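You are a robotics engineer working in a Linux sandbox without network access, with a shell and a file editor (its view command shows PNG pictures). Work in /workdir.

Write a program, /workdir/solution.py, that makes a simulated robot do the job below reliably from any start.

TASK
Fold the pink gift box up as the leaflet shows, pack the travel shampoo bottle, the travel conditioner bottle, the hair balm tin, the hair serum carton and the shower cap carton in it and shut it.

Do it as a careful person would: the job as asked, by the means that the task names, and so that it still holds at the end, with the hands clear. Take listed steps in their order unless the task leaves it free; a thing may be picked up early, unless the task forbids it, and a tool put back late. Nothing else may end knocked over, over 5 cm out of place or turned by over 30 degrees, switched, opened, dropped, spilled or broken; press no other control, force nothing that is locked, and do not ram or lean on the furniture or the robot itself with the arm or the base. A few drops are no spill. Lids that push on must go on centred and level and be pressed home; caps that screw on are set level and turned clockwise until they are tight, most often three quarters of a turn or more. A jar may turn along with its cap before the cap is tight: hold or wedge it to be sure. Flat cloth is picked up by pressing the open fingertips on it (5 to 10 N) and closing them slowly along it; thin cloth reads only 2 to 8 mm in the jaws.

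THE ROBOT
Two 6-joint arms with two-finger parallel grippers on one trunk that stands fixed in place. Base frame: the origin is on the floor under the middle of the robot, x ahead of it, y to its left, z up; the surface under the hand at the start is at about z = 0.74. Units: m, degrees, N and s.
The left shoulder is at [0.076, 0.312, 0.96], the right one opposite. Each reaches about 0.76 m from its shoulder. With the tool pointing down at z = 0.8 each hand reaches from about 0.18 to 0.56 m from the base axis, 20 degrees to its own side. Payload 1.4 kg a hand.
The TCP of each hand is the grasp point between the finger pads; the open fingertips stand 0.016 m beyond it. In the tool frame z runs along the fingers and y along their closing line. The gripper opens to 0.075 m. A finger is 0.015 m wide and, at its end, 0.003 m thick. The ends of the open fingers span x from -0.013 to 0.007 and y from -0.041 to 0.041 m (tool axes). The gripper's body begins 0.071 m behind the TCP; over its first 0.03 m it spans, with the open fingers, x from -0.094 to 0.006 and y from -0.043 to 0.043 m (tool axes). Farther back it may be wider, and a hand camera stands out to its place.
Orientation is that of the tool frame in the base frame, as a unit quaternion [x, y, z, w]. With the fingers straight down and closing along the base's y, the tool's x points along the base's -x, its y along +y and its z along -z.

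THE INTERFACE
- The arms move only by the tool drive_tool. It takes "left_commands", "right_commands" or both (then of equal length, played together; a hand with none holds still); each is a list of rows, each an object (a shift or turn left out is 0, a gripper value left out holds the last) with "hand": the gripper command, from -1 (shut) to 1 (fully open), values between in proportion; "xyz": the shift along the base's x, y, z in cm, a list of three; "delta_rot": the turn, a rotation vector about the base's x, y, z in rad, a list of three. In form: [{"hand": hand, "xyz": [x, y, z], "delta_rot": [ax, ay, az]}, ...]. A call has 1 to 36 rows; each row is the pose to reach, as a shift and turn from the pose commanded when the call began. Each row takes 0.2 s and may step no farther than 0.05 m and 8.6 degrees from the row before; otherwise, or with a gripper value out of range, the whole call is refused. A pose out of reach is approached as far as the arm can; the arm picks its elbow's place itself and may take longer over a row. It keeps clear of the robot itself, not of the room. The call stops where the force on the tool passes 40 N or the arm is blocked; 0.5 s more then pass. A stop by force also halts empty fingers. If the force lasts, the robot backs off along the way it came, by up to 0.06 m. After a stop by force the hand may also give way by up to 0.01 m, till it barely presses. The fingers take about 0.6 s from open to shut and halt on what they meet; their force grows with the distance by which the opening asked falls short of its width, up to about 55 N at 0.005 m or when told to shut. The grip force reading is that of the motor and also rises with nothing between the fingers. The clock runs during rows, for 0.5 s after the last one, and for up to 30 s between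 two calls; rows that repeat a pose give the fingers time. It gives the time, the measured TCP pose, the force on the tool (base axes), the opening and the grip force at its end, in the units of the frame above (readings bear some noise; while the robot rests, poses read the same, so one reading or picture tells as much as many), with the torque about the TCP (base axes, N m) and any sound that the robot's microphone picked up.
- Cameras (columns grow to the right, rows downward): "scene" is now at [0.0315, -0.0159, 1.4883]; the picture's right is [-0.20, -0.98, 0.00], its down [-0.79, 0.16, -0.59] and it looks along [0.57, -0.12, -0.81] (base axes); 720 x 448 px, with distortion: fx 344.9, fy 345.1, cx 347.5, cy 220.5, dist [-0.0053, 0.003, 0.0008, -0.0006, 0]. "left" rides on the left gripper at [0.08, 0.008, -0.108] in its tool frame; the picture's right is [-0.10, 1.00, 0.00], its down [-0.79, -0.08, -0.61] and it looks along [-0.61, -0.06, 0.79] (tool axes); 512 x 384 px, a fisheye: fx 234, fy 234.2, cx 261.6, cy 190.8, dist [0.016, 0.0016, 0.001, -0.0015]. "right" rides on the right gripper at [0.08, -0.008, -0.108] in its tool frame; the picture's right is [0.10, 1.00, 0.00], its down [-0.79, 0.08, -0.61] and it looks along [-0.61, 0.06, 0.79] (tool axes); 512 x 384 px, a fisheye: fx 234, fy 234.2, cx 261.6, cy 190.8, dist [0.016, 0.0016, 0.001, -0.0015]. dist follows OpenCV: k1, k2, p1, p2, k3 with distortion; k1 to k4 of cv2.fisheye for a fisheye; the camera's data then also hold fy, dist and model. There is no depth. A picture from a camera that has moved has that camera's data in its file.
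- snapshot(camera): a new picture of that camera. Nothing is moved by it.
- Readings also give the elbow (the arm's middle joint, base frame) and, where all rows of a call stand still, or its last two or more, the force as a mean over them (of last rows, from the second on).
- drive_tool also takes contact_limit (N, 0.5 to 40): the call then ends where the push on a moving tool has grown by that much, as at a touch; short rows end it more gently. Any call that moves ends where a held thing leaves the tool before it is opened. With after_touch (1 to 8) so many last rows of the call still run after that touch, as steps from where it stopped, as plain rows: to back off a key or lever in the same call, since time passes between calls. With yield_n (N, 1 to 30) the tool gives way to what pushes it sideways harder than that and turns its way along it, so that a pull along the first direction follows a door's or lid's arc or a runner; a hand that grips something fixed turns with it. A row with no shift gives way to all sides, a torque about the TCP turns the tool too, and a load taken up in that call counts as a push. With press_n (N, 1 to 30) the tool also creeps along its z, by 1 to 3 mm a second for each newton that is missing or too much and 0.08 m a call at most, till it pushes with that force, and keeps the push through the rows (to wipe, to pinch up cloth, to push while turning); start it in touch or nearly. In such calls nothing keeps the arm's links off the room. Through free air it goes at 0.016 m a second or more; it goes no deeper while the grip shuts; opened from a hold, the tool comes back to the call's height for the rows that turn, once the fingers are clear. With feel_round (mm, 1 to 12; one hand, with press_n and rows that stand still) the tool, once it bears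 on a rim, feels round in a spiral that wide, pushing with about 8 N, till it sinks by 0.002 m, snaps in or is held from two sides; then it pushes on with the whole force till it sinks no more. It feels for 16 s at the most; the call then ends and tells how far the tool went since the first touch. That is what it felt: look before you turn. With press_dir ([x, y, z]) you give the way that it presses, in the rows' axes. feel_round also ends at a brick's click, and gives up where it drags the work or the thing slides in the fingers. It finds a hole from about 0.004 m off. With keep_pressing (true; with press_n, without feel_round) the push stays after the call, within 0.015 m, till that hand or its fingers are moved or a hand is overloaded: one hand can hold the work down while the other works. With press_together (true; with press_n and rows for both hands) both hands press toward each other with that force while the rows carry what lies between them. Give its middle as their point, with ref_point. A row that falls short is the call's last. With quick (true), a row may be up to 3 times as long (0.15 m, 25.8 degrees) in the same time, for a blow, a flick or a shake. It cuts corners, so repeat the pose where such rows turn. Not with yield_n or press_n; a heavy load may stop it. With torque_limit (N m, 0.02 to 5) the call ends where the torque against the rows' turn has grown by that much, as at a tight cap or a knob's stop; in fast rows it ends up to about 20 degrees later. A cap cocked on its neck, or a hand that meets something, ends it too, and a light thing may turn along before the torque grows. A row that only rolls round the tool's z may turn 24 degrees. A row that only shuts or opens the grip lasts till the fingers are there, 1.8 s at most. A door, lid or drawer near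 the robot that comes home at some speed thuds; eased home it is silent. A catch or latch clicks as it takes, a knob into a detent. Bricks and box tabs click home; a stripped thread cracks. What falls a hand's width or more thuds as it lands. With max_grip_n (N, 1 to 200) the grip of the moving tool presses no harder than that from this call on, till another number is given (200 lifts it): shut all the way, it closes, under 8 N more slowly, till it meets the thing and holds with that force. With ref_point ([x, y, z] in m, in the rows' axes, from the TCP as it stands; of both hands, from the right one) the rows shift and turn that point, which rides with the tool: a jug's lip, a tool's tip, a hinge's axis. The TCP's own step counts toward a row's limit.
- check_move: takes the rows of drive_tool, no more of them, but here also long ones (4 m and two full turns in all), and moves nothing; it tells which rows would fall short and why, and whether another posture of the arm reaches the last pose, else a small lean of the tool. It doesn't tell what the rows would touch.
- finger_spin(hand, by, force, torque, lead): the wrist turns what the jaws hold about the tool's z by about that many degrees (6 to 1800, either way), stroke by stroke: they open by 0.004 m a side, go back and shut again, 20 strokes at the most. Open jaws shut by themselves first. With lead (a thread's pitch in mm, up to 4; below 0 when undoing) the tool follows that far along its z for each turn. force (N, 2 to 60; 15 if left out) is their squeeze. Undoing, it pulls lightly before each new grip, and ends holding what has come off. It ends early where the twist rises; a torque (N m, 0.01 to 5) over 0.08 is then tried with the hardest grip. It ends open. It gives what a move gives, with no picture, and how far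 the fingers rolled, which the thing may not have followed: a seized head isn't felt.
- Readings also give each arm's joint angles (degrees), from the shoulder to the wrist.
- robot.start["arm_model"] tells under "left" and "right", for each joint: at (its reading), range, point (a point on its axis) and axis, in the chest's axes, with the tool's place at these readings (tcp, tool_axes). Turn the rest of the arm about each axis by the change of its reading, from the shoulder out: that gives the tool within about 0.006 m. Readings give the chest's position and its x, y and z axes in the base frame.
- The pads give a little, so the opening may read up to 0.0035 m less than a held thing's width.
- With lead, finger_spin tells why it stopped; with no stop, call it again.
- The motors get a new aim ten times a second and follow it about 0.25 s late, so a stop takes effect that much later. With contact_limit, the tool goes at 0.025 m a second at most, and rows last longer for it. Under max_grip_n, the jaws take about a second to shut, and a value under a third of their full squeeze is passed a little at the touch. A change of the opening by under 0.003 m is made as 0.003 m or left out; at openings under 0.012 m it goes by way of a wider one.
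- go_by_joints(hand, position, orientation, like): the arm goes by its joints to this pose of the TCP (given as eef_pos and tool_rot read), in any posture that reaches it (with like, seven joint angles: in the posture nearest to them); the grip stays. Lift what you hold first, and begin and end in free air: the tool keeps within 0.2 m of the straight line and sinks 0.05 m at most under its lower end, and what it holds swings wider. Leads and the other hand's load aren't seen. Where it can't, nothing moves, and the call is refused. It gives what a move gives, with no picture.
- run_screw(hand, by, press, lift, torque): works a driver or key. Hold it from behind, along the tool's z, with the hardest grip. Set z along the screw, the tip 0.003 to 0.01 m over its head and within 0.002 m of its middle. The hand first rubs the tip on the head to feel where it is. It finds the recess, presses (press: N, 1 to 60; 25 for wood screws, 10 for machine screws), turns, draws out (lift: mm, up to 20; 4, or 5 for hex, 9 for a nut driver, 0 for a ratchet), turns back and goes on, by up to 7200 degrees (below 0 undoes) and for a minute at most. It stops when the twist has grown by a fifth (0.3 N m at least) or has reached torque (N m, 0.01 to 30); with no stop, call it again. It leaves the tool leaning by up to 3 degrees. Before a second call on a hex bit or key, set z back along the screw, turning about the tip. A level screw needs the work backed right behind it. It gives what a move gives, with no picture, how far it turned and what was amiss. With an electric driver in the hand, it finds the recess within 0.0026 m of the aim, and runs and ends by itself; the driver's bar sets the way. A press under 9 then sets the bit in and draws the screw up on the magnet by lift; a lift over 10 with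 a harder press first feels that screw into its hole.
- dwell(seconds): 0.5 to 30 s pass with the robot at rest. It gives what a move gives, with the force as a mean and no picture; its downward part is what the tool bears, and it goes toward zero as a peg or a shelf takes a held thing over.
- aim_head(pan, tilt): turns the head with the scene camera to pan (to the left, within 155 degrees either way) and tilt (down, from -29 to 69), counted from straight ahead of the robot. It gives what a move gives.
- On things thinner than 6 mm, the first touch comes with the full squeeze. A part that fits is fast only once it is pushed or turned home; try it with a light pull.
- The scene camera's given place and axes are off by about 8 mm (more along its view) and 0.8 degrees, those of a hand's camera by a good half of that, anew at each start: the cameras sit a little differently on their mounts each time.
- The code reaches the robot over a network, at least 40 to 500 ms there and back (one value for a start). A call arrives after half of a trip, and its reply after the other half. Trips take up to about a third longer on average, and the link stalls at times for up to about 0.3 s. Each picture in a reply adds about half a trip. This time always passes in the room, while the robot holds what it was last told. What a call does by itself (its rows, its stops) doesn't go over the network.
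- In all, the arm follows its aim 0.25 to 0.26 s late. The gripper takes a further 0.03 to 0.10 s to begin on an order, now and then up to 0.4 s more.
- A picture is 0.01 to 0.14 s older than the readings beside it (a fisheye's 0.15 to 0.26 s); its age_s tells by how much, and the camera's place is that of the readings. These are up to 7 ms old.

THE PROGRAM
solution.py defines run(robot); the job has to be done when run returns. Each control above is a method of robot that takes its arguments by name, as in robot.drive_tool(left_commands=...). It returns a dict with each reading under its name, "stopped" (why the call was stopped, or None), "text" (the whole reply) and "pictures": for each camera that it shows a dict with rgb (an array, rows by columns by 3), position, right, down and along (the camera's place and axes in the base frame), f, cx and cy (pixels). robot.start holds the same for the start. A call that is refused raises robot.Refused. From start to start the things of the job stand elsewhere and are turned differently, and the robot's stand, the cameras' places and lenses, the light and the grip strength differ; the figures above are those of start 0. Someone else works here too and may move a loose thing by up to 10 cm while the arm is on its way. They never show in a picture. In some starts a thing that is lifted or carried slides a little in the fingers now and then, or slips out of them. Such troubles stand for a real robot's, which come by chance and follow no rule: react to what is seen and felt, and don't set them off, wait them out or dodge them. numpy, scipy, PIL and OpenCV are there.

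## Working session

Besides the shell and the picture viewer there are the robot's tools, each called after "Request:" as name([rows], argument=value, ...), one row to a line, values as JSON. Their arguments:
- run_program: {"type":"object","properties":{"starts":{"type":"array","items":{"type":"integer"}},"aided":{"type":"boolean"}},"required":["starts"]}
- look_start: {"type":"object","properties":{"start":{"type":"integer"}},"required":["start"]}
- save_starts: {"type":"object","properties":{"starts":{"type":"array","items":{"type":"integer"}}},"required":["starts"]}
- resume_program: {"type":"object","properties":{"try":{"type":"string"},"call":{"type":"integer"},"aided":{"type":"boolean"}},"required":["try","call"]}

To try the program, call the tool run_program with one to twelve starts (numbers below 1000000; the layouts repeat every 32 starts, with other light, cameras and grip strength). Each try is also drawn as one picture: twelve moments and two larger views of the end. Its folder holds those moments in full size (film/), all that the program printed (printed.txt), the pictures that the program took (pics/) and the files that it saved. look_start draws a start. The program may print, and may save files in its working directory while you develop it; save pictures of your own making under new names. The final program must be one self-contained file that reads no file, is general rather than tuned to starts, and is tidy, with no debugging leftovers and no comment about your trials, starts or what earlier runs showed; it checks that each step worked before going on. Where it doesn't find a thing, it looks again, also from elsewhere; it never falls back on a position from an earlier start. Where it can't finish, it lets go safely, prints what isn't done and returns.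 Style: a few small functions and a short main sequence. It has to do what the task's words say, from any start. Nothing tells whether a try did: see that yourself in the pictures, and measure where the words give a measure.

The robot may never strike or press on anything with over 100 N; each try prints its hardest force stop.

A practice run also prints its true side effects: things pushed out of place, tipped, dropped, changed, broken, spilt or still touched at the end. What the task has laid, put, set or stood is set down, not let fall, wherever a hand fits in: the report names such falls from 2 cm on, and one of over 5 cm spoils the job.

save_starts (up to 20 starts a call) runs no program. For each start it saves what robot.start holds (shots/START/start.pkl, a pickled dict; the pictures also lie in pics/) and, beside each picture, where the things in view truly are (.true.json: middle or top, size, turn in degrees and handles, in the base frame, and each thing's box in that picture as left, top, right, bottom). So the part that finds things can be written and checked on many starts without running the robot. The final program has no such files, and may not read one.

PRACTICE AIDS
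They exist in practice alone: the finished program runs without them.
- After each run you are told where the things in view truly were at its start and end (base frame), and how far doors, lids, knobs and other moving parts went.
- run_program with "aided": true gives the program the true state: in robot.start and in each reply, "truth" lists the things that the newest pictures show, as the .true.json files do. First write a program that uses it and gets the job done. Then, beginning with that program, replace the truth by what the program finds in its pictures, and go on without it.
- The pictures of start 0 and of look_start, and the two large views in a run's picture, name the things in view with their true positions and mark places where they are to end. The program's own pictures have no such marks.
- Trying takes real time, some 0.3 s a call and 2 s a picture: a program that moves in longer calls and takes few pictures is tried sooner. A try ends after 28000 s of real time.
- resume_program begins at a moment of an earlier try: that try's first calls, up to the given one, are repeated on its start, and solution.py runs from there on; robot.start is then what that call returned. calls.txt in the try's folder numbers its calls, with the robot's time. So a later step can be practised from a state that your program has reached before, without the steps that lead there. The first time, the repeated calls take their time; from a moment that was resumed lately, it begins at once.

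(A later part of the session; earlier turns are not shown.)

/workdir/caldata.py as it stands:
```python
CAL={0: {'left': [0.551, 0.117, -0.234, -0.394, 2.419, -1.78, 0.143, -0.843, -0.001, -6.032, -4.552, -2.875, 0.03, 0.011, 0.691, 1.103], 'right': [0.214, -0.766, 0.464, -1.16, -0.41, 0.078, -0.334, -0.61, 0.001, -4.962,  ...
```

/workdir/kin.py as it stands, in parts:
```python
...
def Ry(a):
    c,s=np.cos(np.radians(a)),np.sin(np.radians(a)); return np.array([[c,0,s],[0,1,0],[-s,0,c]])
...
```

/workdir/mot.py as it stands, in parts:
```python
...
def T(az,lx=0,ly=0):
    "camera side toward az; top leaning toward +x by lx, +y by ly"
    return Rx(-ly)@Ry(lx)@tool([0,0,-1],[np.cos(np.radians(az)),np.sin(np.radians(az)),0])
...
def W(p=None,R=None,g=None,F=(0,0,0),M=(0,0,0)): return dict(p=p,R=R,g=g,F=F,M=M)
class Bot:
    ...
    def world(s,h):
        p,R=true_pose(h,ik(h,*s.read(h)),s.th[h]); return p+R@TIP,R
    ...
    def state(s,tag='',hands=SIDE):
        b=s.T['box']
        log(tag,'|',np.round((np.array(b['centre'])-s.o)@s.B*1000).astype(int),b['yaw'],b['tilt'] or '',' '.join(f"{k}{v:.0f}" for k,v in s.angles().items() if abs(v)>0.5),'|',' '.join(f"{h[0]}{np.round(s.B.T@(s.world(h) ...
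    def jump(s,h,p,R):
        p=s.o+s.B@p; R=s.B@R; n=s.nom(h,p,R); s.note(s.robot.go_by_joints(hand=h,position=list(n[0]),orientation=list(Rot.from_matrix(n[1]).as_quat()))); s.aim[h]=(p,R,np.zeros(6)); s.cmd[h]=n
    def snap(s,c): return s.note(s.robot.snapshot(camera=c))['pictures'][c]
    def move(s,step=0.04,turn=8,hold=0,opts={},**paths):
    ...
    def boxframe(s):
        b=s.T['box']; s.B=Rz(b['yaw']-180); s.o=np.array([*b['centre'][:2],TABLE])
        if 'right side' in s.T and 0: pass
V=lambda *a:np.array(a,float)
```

```bash
cd /workdir
cat > body.py <<'X'
sind=lambda a:np.sin(np.radians(a)); cosd=lambda a:np.cos(np.radians(a))
X=.0915; L=.0495; E=X+L; A=2*X+L
OTHER={'left':'right','right':'left'}
def moment(t): return .55*np.radians(min(t,14+.3*t))
def pad(s,lean,x,y,z,f=0,fz=0,press=0,g=.075,k=0,m=0):
    "outer pad (m above its tip) at |x|,y,z; f push inward, fz lift; press = inner tip's push down"
    R=T(90,s*lean); ax=R[:,1]*np.sign(R[0,1]*s); F=V(-s*f,f*k,fz); N=V(0,0,-press); r=ax*g/2-R[:,2]*m
    return W(V(s*x,y,z)-r,R,g,F+N,np.cross(r,F)+np.cross(-ax*g/2,N))
def pinch(s,y,lean,F=(0,0,0),M=0,g=0,up=0,ly=0):
    R=Ry(s*lean)@T(90,0,ly); return W(V(s*X,y,.0028+up)+Ry(s*lean)[:,2]*(.001+.006*abs(sind(ly))),R,g,F,(0,-s*M,0))
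def raise_side(b,h,s,y,k,held,m,over=150):
    o=OTHER[h]; P=lambda lean,x,z,*a,**kw:pad(s,lean,x,y,z,*a,k=k,**kw)
    rows=[]
    for lean in(0,-7,-14):
        z=min(m*cosd(lean)-.075*sind(lean)-.001,L*.8); t=np.degrees(np.arcsin(z/L)); rows.append(P(lean,X+L*cosd(t),z,11,0,3,m=m))
    b.move(**{o:[held(11)],h:rows},turn=4); b.state('tilt')
    b.move(**{o:[held(10)],h:[P(-10,X+L*cosd(62),L*sind(62)+.002,10,m=m),P(-3,X+L*cosd(80),L+.001,9.5,m=m,g=.05)]},step=.008); b.state('arc')
    r=L-m
    def on(t,load=1):
        f=load*moment(t)/r; return P(0,X+r*cosd(t)+.0014*sind(t),.0014+r*sind(t)-.0014*cosd(t),f*sind(t),f*cosd(t),g=.03)
    for t in(95,115,135,over):
        b.move(**{o:[held(moment(t)/r*sind(t))],h:[on(t)]},step=.01); b.state(f'over {t}')
    b.move(**{o:[held(3),held(0)],h:[on(130,.65),on(110,.35),on(90,0),P(0,X+.016,.04,g=.045),P(0,X+.016,.07,g=.045)]}); b.state('free')
def lever(b,top=45,push=8,y=-.05,yh=.05):
    hold=V(-.125,yh,.003); k=(yh-y)/.266
    P=lambda x,z,*a,lean=5:pad(1,lean,x,y,z,*a,k=k,g=.06)
    held=lambda f:W(hold,F=(f/4,-f*k/4,-23))
    arc=lambda t,up:P(A*cosd(t)-X,A*sind(t),push*cosd(t)+sind(t),cosd(t)-push*sind(t)+up,lean=5-t/2.7)
    b.move(left=[W(hold+[0,0,.04],T(90,0,5),0),W(hold+[0,0,.008]),W(),W(hold,F=(0,0,-4)),held(0)],right=[P(E+.008,.04),P(E+.008,.008),P(E+.008,.003),P(E+.008,0,0,-3)],step=.03); b.state('down')
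    for i in range(3):
        b.move(left=[held(0),held(push)],right=[P(E,0,3,-3),P(E,0,push,-3)],step=.006)
        b.move(left=[held(push)],right=[arc(t,2.5) for t in np.linspace(0,top,7)[1:]],hold=8); b.state('up')
        if np.linalg.norm(b.world('right')[0]-b.aim['right'][0])<.025: break
        b.move(left=[held(0)],right=[P(E-.02,.15,lean=-5),P(E+.015,.06),P(E+.012,.008),P(E+.01,.003),P(E+.008,0,0,-3)]); b.state('again')
    b.move(left=[held(push)],right=[arc(t,0) for t in np.linspace(top,12,5)[1:]]); b.state('back')
    b.move(left=[held(0)],right=[P(A*cosd(12)-X,A*sind(12),lean=0),P(E+.012,.055,lean=0),P(E,.09,lean=-5)]); b.state('off')
    b.move(left=[W(hold),W(hold+[0,0,.03])],step=.008); b.state('released')
def near(b,y=.05):
    hold=V(.115,-.02,.003); k=(hold[1]-y)/.25
    held=lambda f:W(hold,F=(-f/4,-f*k/4,-23)); P=lambda *a:pad(-1,4,a[0],y,*a[1:],k=k)
    b.move(left=[P(E+.008,.035),P(E+.008,.01),P(E+.008,.002)],right=[W(hold+[0,0,.07],T(150,0,-30),0),W(hold+[0,0,.008]),W(),W(hold,F=(0,0,-4)),held(0)],step=.03); b.state('down')
    b.move(right=[held(0),held(10)],left=[P(E-.002,.002,3),P(E-.002,.002,10)],step=.006); b.state('push')
    raise_side(b,'left',-1,y,k,held,.014)
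    b.move(right=[W(hold),W(hold+[0,0,.07])])
def far(b,y=-.04,yh=.05,pitch=10,ly=20):
    k=(yh-y)/.233; held=lambda f,lean=0:pinch(-1,yh,lean,(f/4,-f*k/4,-12-f),ly=ly); P=lambda *a:pad(1,8,a[0],y,*a[1:],k=k)
    b.move(right=[P(E+.015,.08)],left=[pinch(-1,yh,0,up=.06,g=.04,ly=ly),pinch(-1,yh,0,up=.004,g=.04,ly=ly),pinch(-1,yh,0,up=.002,ly=ly),W(),W(),pinch(-1,yh,0,(0,0,-3),ly=ly)],step=.025)
    b.move(left=[pinch(-1,yh,pitch+5,(0,0,-3),ly=ly),held(0,pitch+5)]); b.state('pitched')
    z=A*sind(pitch)-.022; x=A*cosd(pitch)-X
    b.move(right=[P(x+.012,z)],step=.02); b.move(left=[held(0,pitch+5),held(10,pitch+5)],right=[P(x,z,3),P(x,z,10)],step=.006); b.state('push')
    b.move(left=[held(10,0)],right=[P(E-.002,.002,10)],turn=4); b.state('level')
    raise_side(b,'right',1,y,k,held,.018)
    b.move(left=[pinch(-1,yh,0,ly=ly),pinch(-1,yh,0,up=.002,g=.03,ly=ly),W(),pinch(-1,yh,0,up=.08,g=.03,ly=ly)]); b.state('sides')
def run(robot):
    b=Bot(robot,CAL[0]); b.boxframe(); b.snap('scene')
    b.jump('left',V(-.1,.15,.1),T(90)); b.jump('right',V(.1,-.05,.08),T(90))
    lever(b); b.boxframe(); near(b); b.boxframe(); far(b); b.snap('scene')
X
./mk && ./dry .393 -.115 -4
```

```text
18 drive line [187, 184, 170, 143] gap 12 finger/cam joint 31 platform 97
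23 drive line [187, 184, 170, 149] gap 4 body/cam joint 40 platform 139
29 drive line [187, 184, 177] gap 103 body/finger joint 10 platform 9
34 drive line [187, 184, 179, 149] gap 8 wrist/cam joint 14 platform 52
35 drive line [187, 184, 179, 149] gap 2 wrist/cam joint 13 platform 52
36 drive line [187, 184, 179, 149] gap 11 wrist/cam joint 12 platform 52
time 74.80000000000031 calls 38
```

```bash
cd /workdir && ls
```

```text
__pycache__
b_sides.py
body.py
bound.pkl
cal0.py
caldata.py
calib.py
calib2.py
cam.py
chk.pkl
dry
drymod.py
fing.py
fing2.py
kin.py
log.txt
mk
mot.py
opt.py
parts.py
pics
reach.py
runs
search.py
sheet.py
shots
show
solution.py
start0
tab.py
tmp
```

```bash
cd /workdir && cat kin.py mot.py body.py mk
```

```text
import numpy as np
from scipy.spatial.transform import Rotation as Rot
SIDE={'left':1,'right':-1}
LIM=np.array([[-148,173],[-88,118],[14,175],[-88,88],[2,178],[-118,118]],float)
def Rx(a):
    c,s=np.cos(np.radians(a)),np.sin(np.radians(a)); return np.array([[1,0,0],[0,c,-s],[0,s,c]])
def Ry(a):
    c,s=np.cos(np.radians(a)),np.sin(np.radians(a)); return np.array([[c,0,s],[0,1,0],[-s,0,c]])
def Rz(a):
    c,s=np.cos(np.radians(a)),np.sin(np.radians(a)); return np.array([[c,-s,0],[s,c,0],[0,0,1]])
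def Rv(v): return Rot.from_rotvec(v,degrees=True).as_matrix()
def fk(hand,q,links=False):
    s=SIDE[hand]; q=np.asarray(q,float)
    if len(q)==7: q=np.delete(q,2)
    H=Rz(-s*q[0])
    sh=np.array([0.06,0.3*s,0.96])+H[:,0]*0.02
    el=sh+H@Ry(q[1])[:,2]*0.264
    w=el+H@Ry(q[1]+q[2]-13.76)[:,2]*0.2523
    C=H@Ry(q[1]+q[2]+q[3]); p6=w+C[:,2]*0.074
    R=C@Rx(-s*(q[4]-90))@Rz(-s*q[5]); p=p6+R@[0.044,0,0.1662]
    return (p,R,[sh,el,w,p6]) if links else (p,R)
def ik(hand,p,R):
    s=SIDE[hand]; d=np.asarray(p)-R@[0.044,0,0.1662]-[0.06,0.3*s,0.96]
    h=np.degrees(np.arctan2(d[1],d[0])); M=Rz(-h)@R
    c,w,r=np.degrees([np.arctan2(M[0,2],M[2,2]),-np.arcsin(np.clip(M[1,2],-1,1)),np.arctan2(M[1,0],M[1,1])]); c%=360
    x=np.hypot(d[0],d[1])-0.02-0.074*np.sin(np.radians(c)); z=d[2]-0.074*np.cos(np.radians(c))
    k=(x*x+z*z-0.264**2-0.2523**2)/(2*0.264*0.2523)
    if abs(k)>1: return None
    e=np.arccos(k); a=np.degrees(np.arctan2(x,z)-np.arctan2(0.2523*np.sin(e),0.264+0.2523*k)); b=np.degrees(e)+13.76
    return np.array([-s*h,a,b,c-a-b,90-s*w,-s*r])
def margin(hand,p,R):
    q=ik(hand,p,R)
    return -99 if q is None else float(np.min(np.minimum(q-LIM[:,0],LIM[:,1]-q)))
def tool(z,x):
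    z=np.asarray(z,float); z=z/np.linalg.norm(z); x=np.asarray(x,float); x=x-z*(x@z); x/=np.linalg.norm(x)
    return np.stack([x,np.cross(z,x),z],1)
def skew(h,q,th):
    p,R,(sh,el,w,p6)=fk(h,q,True); H=Rz(-SIDE[h]*q[0]); g=p6+R[:,2]*0.08
    r=lambda a,b:(a-b)@H[:,0]
    t=np.array([0,(r(el,sh)*17+r(w,sh)*21+r(g,sh)*10)-9,r(w,el)*21+r(g,el)*10-4.7,r(g,w)*10,np.cross(g-p6,[0,0,-7])@(H@Ry(q[1]+q[2]+q[3]))[:,0]*-SIDE[h],0])
    return th[:6]+t*np.r_[0,th[12:16],0]
def true_pose(h,q,th):
    p,R=fk(h,q+skew(h,q,th)); o=np.array([.06,.3*SIDE[h],.96]); Q=Rv(th[6:9])
    return o+Q@(p-o)+th[9:12]/1000,Q@R
def nominal_q(h,p,R,th):
    o=np.array([.06,.3*SIDE[h],.96]); Q=Rv(th[6:9]); q=ik(h,o+Q.T@(p-o-th[9:12]/1000),Q.T@R)
    return None if q is None else q-skew(h,q-th[:6],th)
def jac(h,q):
    p,R=fk(h,q); p=p+R[:,2]*0.016; J=[]
    for i in range(6):
        a,A=fk(h,q+np.eye(6)[i]*0.01); J.append(np.r_[a+A[:,2]*0.016-p,Rot.from_matrix(A@R.T).as_rotvec()]/np.radians(0.01))
    return np.array(J).T
TIP=np.array([0,0,0.016]); STIFF=np.array([80,80,80,10,10,10.]); TABLE=0.74
LOG=open('log.txt','w')
def log(*a): print(*a,file=LOG,flush=True)
np.set_printoptions(precision=4,suppress=True,linewidth=200)
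SHORT={'right side':'RS','left side':'LS','right front ear':'RF','left front ear':'LF','right back ear':'RB','left back ear':'LB','front wall':'FW','wall top':'WT','inner wall':'IW','back wall':'BW','lid':'LID','right lid wing':'RW','left lid wing':'LW','lid flap':'FL'}
def T(az,lx=0,ly=0):
    "camera side toward az; top leaning toward +x by lx, +y by ly"
    return Rx(-ly)@Ry(lx)@tool([0,0,-1],[np.cos(np.radians(az)),np.sin(np.radians(az)),0])
def ang(A,B): return np.degrees(Rot.from_matrix(A@B.T).magnitude())
def W(p=None,R=None,g=None,F=(0,0,0),M=(0,0,0)): return dict(p=p,R=R,g=g,F=F,M=M)
class Bot:
    def __init__(s,robot,cal):
        s.th={h:np.array(cal[h]) for h in SIDE}; s.robot=robot; s.r=robot.start; s.T={}; s.note(s.r); s.aim={}; s.cmd={}
        s.o=np.zeros(3); s.B=np.eye(3)
        for h in SIDE: s.sync(h)
    def sync(s,h):
        s.aim[h]=(*s.world(h),np.zeros(6)); s.cmd[h]=s.read(h)
    def note(s,r):
        s.r={**s.r,**r}
        for t in r.get('truth',[]): s.T[t['name'].replace('pink gift box','box').replace('box ','')]=t
        return r
    def read(s,h): return np.array(s.r[h+'_eef_pos']),Rot.from_quat(s.r[h+'_tool_rot']).as_matrix()
    def world(s,h):
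        p,R=true_pose(h,ik(h,*s.read(h)),s.th[h]); return p+R@TIP,R
    def pose(s,h):
        p,R=s.world(h); return s.B.T@(p-s.o),s.B.T@R
    def nom(s,h,p,R,w=np.zeros(6)):
        q=nominal_q(h,np.asarray(p)-R@TIP,R,s.th[h])
        if q is not None and w.any(): q=q+np.degrees(jac(h,q).T@w/STIFF)
        if q is None or np.any(q<LIM[:,0]) or np.any(q>LIM[:,1]): raise ValueError(f'out of reach {h} {p} {q}')
        return fk(h,q)
    def angles(s):
        cur={t['name'].replace('pink gift box','box').replace('box ',''):t for t in s.r.get('truth',[])}
        return {v:cur[k]['now'] for k,v in SHORT.items() if k in cur}
    def state(s,tag='',hands=SIDE):
        b=s.T['box']
        log(tag,'|',np.round((np.array(b['centre'])-s.o)@s.B*1000).astype(int),b['yaw'],b['tilt'] or '',' '.join(f"{k}{v:.0f}" for k,v in s.angles().items() if abs(v)>0.5),'|',' '.join(f"{h[0]}{np.round(s.B.T@(s.world(h)[0]-s.aim[h][0])*1000).astype(int)} a{ang(s.world(h)[1],s.aim[h][1]):.0f} F{np.round(-s.B.T@s.r[h+'_contact_force']).astype(int)} o{s.r[h+'_opening']*1000:.0f}" for h in hands),s.r['stopped'] or '',[l for l in s.r['text'].split('\n') if 'sound' in l or 'heard' in l] or '')
    def jump(s,h,p,R):
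        p=s.o+s.B@p; R=s.B@R; n=s.nom(h,p,R); s.note(s.robot.go_by_joints(hand=h,position=list(n[0]),orientation=list(Rot.from_matrix(n[1]).as_quat()))); s.aim[h]=(p,R,np.zeros(6)); s.cmd[h]=n
    def snap(s,c): return s.note(s.robot.snapshot(camera=c))['pictures'][c]
    def move(s,step=0.04,turn=8,hold=0,opts={},**paths):
        n=max(len(v) for v in paths.values()); rows={h:[] for h in paths}
        for i in range(n):
            ends={}; k=1
            for h,v in paths.items():
                w=v[min(i,len(v)-1)]; a=s.aim[h]
                e=(a[0] if w['p'] is None else s.o+s.B@w['p'],a[1] if w['R'] is None else s.B@w['R'],np.r_[s.B@w['F'],s.B@w['M']])
                n0,n1=s.nom(h,*a),s.nom(h,*e); ends[h]=(a,e,w['g']); s.aim[h]=e
                k=max(k,np.linalg.norm(e[0]-a[0])/step,np.linalg.norm(n1[0]-n0[0])/min(.044,2*step),ang(e[1],a[1])/turn,ang(n0[1],n1[1])/8)
            for k in range(int(np.ceil(k-1e-6)),200):
                new={h:[s.nom(h,a[0]+(e[0]-a[0])*t,Rot.from_rotvec(Rot.from_matrix(e[1]@a[1].T).as_rotvec()*t).as_matrix()@a[1],a[2]+(e[2]-a[2])*t) for t in np.arange(1,k+1)/k] for h,(a,e,g) in ends.items()}
                if all(np.linalg.norm(u[0]-v[0])<.049 and ang(u[1],v[1])<8.5 for h in new for u,v in zip([rows[h][-1][0] if rows[h] else s.cmd[h]]+new[h],new[h])): break
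                if k>60: raise ValueError('jump in path')
            for h in new: rows[h]+=[(n,ends[h][2]) for n in new[h]]
        for h in rows: rows[h]+=[rows[h][-1]]*hold
        for a in range(0,len(rows[h]),36):
            args={}
            for h in rows:
                p0,R0=s.cmd[h]; args[h+'_commands']=[]
                for n,g in rows[h][a:a+36]:
                    row={'xyz':list(100*(n[0]-p0)),'delta_rot':list(Rot.from_matrix(n[1]@R0.T).as_rotvec())}
                    if g is not None: row['hand']=float(np.clip(g/0.0375-1,-1,1))
                    args[h+'_commands'].append(row)
                s.cmd[h]=n
            s.note(s.robot.drive_tool(**args,**opts))
            if 'short' in s.r['text']: raise ValueError([l for l in s.r['text'].split('\n') if 'short' in l])
            if s.r['stopped']:
                for h in rows: s.sync(h)
                return False
        return True
    def boxframe(s):
        b=s.T['box']; s.B=Rz(b['yaw']-180); s.o=np.array([*b['centre'][:2],TABLE])
        if 'right side' in s.T and 0: pass
V=lambda *a:np.array(a,float)
sind=lambda a:np.sin(np.radians(a)); cosd=lambda a:np.cos(np.radians(a))
X=.0915; L=.0495; E=X+L; A=2*X+L
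OTHER={'left':'right','right':'left'}
def moment(t): return .55*np.radians(min(t,14+.3*t))
def pad(s,lean,x,y,z,f=0,fz=0,press=0,g=.075,k=0,m=0):
    "outer pad (m above its tip) at |x|,y,z; f push inward, fz lift; press = inner tip's push down"
    R=T(90,s*lean); ax=R[:,1]*np.sign(R[0,1]*s); F=V(-s*f,f*k,fz); N=V(0,0,-press); r=ax*g/2-R[:,2]*m
    return W(V(s*x,y,z)-r,R,g,F+N,np.cross(r,F)+np.cross(-ax*g/2,N))
def pinch(s,y,lean,F=(0,0,0),M=0,g=0,up=0,ly=0):
    R=Ry(s*lean)@T(90,0,ly); return W(V(s*X,y,.0028+up)+Ry(s*lean)[:,2]*(.001+.006*abs(sind(ly))),R,g,F,(0,-s*M,0))
def raise_side(b,h,s,y,k,held,m,over=150):
    o=OTHER[h]; P=lambda lean,x,z,*a,**kw:pad(s,lean,x,y,z,*a,k=k,**kw)
    rows=[]
    for lean in(0,-7,-14):
        z=min(m*cosd(lean)-.075*sind(lean)-.001,L*.8); t=np.degrees(np.arcsin(z/L)); rows.append(P(lean,X+L*cosd(t),z,11,0,3,m=m))
    b.move(**{o:[held(11)],h:rows},turn=4); b.state('tilt')
    b.move(**{o:[held(10)],h:[P(-10,X+L*cosd(62),L*sind(62)+.002,10,m=m),P(-3,X+L*cosd(80),L+.001,9.5,m=m,g=.05)]},step=.008); b.state('arc')
    r=L-m
    def on(t,load=1):
        f=load*moment(t)/r; return P(0,X+r*cosd(t)+.0014*sind(t),.0014+r*sind(t)-.0014*cosd(t),f*sind(t),f*cosd(t),g=.03)
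    for t in(95,115,135,over):
        b.move(**{o:[held(moment(t)/r*sind(t))],h:[on(t)]},step=.01); b.state(f'over {t}')
    b.move(**{o:[held(3),held(0)],h:[on(130,.65),on(110,.35),on(90,0),P(0,X+.016,.04,g=.045),P(0,X+.016,.07,g=.045)]}); b.state('free')
def lever(b,top=45,push=8,y=-.05,yh=.05):
    hold=V(-.125,yh,.003); k=(yh-y)/.266
    P=lambda x,z,*a,lean=5:pad(1,lean,x,y,z,*a,k=k,g=.06)
    held=lambda f:W(hold,F=(f/4,-f*k/4,-23))
    arc=lambda t,up:P(A*cosd(t)-X,A*sind(t),push*cosd(t)+sind(t),cosd(t)-push*sind(t)+up,lean=5-t/2.7)
    b.move(left=[W(hold+[0,0,.04],T(90,0,5),0),W(hold+[0,0,.008]),W(),W(hold,F=(0,0,-4)),held(0)],right=[P(E+.008,.04),P(E+.008,.008),P(E+.008,.003),P(E+.008,0,0,-3)],step=.03); b.state('down')
    for i in range(3):
        b.move(left=[held(0),held(push)],right=[P(E,0,3,-3),P(E,0,push,-3)],step=.006)
        b.move(left=[held(push)],right=[arc(t,2.5) for t in np.linspace(0,top,7)[1:]],hold=8); b.state('up')
        if np.linalg.norm(b.world('right')[0]-b.aim['right'][0])<.025: break
        b.move(left=[held(0)],right=[P(E-.02,.15,lean=-5),P(E+.015,.06),P(E+.012,.008),P(E+.01,.003),P(E+.008,0,0,-3)]); b.state('again')
    b.move(left=[held(push)],right=[arc(t,0) for t in np.linspace(top,12,5)[1:]]); b.state('back')
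    b.move(left=[held(0)],right=[P(A*cosd(12)-X,A*sind(12),lean=0),P(E+.012,.055,lean=0),P(E,.09,lean=-5)]); b.state('off')
    b.move(left=[W(hold),W(hold+[0,0,.03])],step=.008); b.state('released')
def near(b,y=.05):
    hold=V(.115,-.02,.003); k=(hold[1]-y)/.25
    held=lambda f:W(hold,F=(-f/4,-f*k/4,-23)); P=lambda *a:pad(-1,4,a[0],y,*a[1:],k=k)
    b.move(left=[P(E+.008,.035),P(E+.008,.01),P(E+.008,.002)],right=[W(hold+[0,0,.07],T(150,0,-30),0),W(hold+[0,0,.008]),W(),W(hold,F=(0,0,-4)),held(0)],step=.03); b.state('down')
    b.move(right=[held(0),held(10)],left=[P(E-.002,.002,3),P(E-.002,.002,10)],step=.006); b.state('push')
    raise_side(b,'left',-1,y,k,held,.014)
    b.move(right=[W(hold),W(hold+[0,0,.07])])
def far(b,y=-.04,yh=.05,pitch=10,ly=20):
    k=(yh-y)/.233; held=lambda f,lean=0:pinch(-1,yh,lean,(f/4,-f*k/4,-12-f),ly=ly); P=lambda *a:pad(1,8,a[0],y,*a[1:],k=k)
    b.move(right=[P(E+.015,.08)],left=[pinch(-1,yh,0,up=.06,g=.04,ly=ly),pinch(-1,yh,0,up=.004,g=.04,ly=ly),pinch(-1,yh,0,up=.002,ly=ly),W(),W(),pinch(-1,yh,0,(0,0,-3),ly=ly)],step=.025)
    b.move(left=[pinch(-1,yh,pitch+5,(0,0,-3),ly=ly),held(0,pitch+5)]); b.state('pitched')
    z=A*sind(pitch)-.022; x=A*cosd(pitch)-X
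    b.move(right=[P(x+.012,z)],step=.02); b.move(left=[held(0,pitch+5),held(10,pitch+5)],right=[P(x,z,3),P(x,z,10)],step=.006); b.state('push')
    b.move(left=[held(10,0)],right=[P(E-.002,.002,10)],turn=4); b.state('level')
    raise_side(b,'right',1,y,k,held,.018)
    b.move(left=[pinch(-1,yh,0,ly=ly),pinch(-1,yh,0,up=.002,g=.03,ly=ly),W(),pinch(-1,yh,0,up=.08,g=.03,ly=ly)]); b.state('sides')
def run(robot):
    b=Bot(robot,CAL[0]); b.boxframe(); b.snap('scene')
    b.jump('left',V(-.1,.15,.1),T(90)); b.jump('right',V(.1,-.05,.08),T(90))
    lever(b); b.boxframe(); near(b); b.boxframe(); far(b); b.snap('scene')
#!/bin/sh
cat kin.py caldata.py mot.py body.py > solution.py
cat >> solution.py <<'X'
_run=run
def run(robot):
    try: _run(robot)
    except Exception as e:
        import traceback; print(repr(e),[f.lineno for f in traceback.extract_tb(e.__traceback__)])
X
python3 -m py_compile solution.py
```

Request:
resume_program(try="018_start0", call=7, aided=true)

```text
start 0: the program ran to its end; ended at 62 s after 28 calls; force stops 0; side effects: care box right side is still touched; picture: runs/039_start0/film.png
truly, at the start (base frame, m): pink gift box middle [0.461, -0.174, 0.741], turned 164.0 degrees; travel shampoo bottle middle [0.52, 0.21, 0.75], turned -56.0 degrees; pink gift box inside top [0.461, -0.176, 0.743], turned 164.0 degrees; travel conditioner bottle middle [0.324, 0.156, 0.75], turned 165.0 degrees; hair balm tin middle [0.475, 0.343, 0.75], turned 72.0 degrees; hair serum carton middle [0.641, 0.108, 0.75], turned 29.0 degrees; shower cap carton middle [0.51, 0.11, 0.749], turned -103.0 degrees; pink gift box right side middle [0.35, -0.141, 0.741], turned to 0.0 degrees (shut 90.0, open 0.0); pink gift box right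 front ear middle [0.381, -0.034, 0.741], turned to -0.0 degrees (shut 90.0, open 0.0); pink gift box right back ear middle [0.319, -0.248, 0.741], turned to 0.0 degrees (shut 90.0, open 0.0); pink gift box front wall middle [0.492, -0.067, 0.741], turned to -0.0 degrees (shut 90.0, open 0.0); pink gift box wall top middle [0.5, -0.04, 0.741], turned to -0.0 degrees (shut 90.0, open 0.0); pink gift box inner wall middle [0.508, -0.014, 0.741], turned to 0.0 degrees (shut 90.0, open 0.0); pink gift box back wall middle [0.43, -0.281, 0.741], turned to -0.0 degrees (shut 90.0, open 0.0); pink gift box right lid wing middle [0.298, -0.356, 0.741], turned to 0.0 degrees (shut 90.0, open 0.0); pink gift box left side middle [0.573, -0.207, 0.741], turned to 0.0 degrees (shut 90.0, open 0.0)
truly, at the end (base frame, m): pink gift box middle [0.425, -0.138, 0.742], turned 167.0 degrees; travel shampoo bottle middle [0.52, 0.21, 0.75], turned -56.0 degrees; pink gift box inside top [0.424, -0.14, 0.743], turned 167.0 degrees; travel conditioner bottle middle [0.324, 0.156, 0.75], turned 165.0 degrees; hair serum carton middle [0.641, 0.108, 0.75], turned 29.0 degrees; shower cap carton middle [0.51, 0.11, 0.749], turned -103.0 degrees; pink gift box right front ear middle [0.337, -0.002, 0.742], turned to 0.9 degrees (shut 90.0, open 0.0); pink gift box right side middle [0.312, -0.111, 0.741], turned to -0.2 degrees (shut 90.0, open 0.0); pink gift box right back ear middle [0.287, -0.219, 0.742], turned to 0.2 degrees (shut 90.0, open 0.0); pink gift box back wall middle [0.4, -0.246, 0.742], turned to -0.1 degrees (shut 90.0, open 0.0); pink gift box front wall middle [0.45, -0.029, 0.742], turned to 0.3 degrees (shut 90.0, open 0.0); pink gift box wall top middle [0.457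, -0.002, 0.742], turned to -0.1 degrees (shut 90.0, open 0.0); pink gift box inner wall middle [0.463, 0.024, 0.742], turned to 0.1 degrees (shut 90.0, open 0.0); pink gift box left side middle [0.538, -0.164, 0.742], turned to 0.0 degrees (shut 90.0, open 0.0); pink gift box left back ear middle [0.513, -0.272, 0.742], turned to 0.7 degrees (shut 90.0, open 0.0); pink gift box right lid wing middle [0.272, -0.328, 0.742], turned to 1.4 degrees (shut 90.0, open 0.0)
truly, parts that move: pink gift box right side turns from 90 (shut) to 0 (open) degrees: 0 at the start, -0.2 to 122.8 on the way, -0.2 at the end; pink gift box right front ear turns from 90 (shut) to 0 (open) degrees: -0 at the start, -0 to 1.2 on the way, 0.9 at the end; pink gift box right back ear turns from 90 (shut) to 0 (open) degrees: 0 at the start, -0.1 to 0.2 on the way, 0.2 at the end; pink gift box front wall turns from 90 (shut) to 0 (open) degrees: -0 at the start, -0 to 1.7 on the way, 0.3 at the end; pink gift box wall top turns from 90 (shut) to 0 (open) degrees: -0 at the start, -0.1 to -0 on the way, -0.1 at the end; pink gift box inner wall turns from 90 (shut) to 0 (open) degrees: 0 at the start, 0 to 0.2 on the way, 0.1 at the end; pink gift box back wall turns from 90 (shut) to 0 (open) degrees: -0 at the start, -0.1 to 11.2 on the way, -0.1 at the end; pink gift box right lid wing turns from 90 (shut) to 0 (open) degrees: 0 at the start, 0 to 1.4 on the way, 1.4 at the end
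ValueError(['right hand out of reach, approached as far as the arm can: row 1 (row 1: the arm would meet the other arm; short by 0.006 m and 1.0 degrees)']) [187, 184, 179, 149, 119]
```

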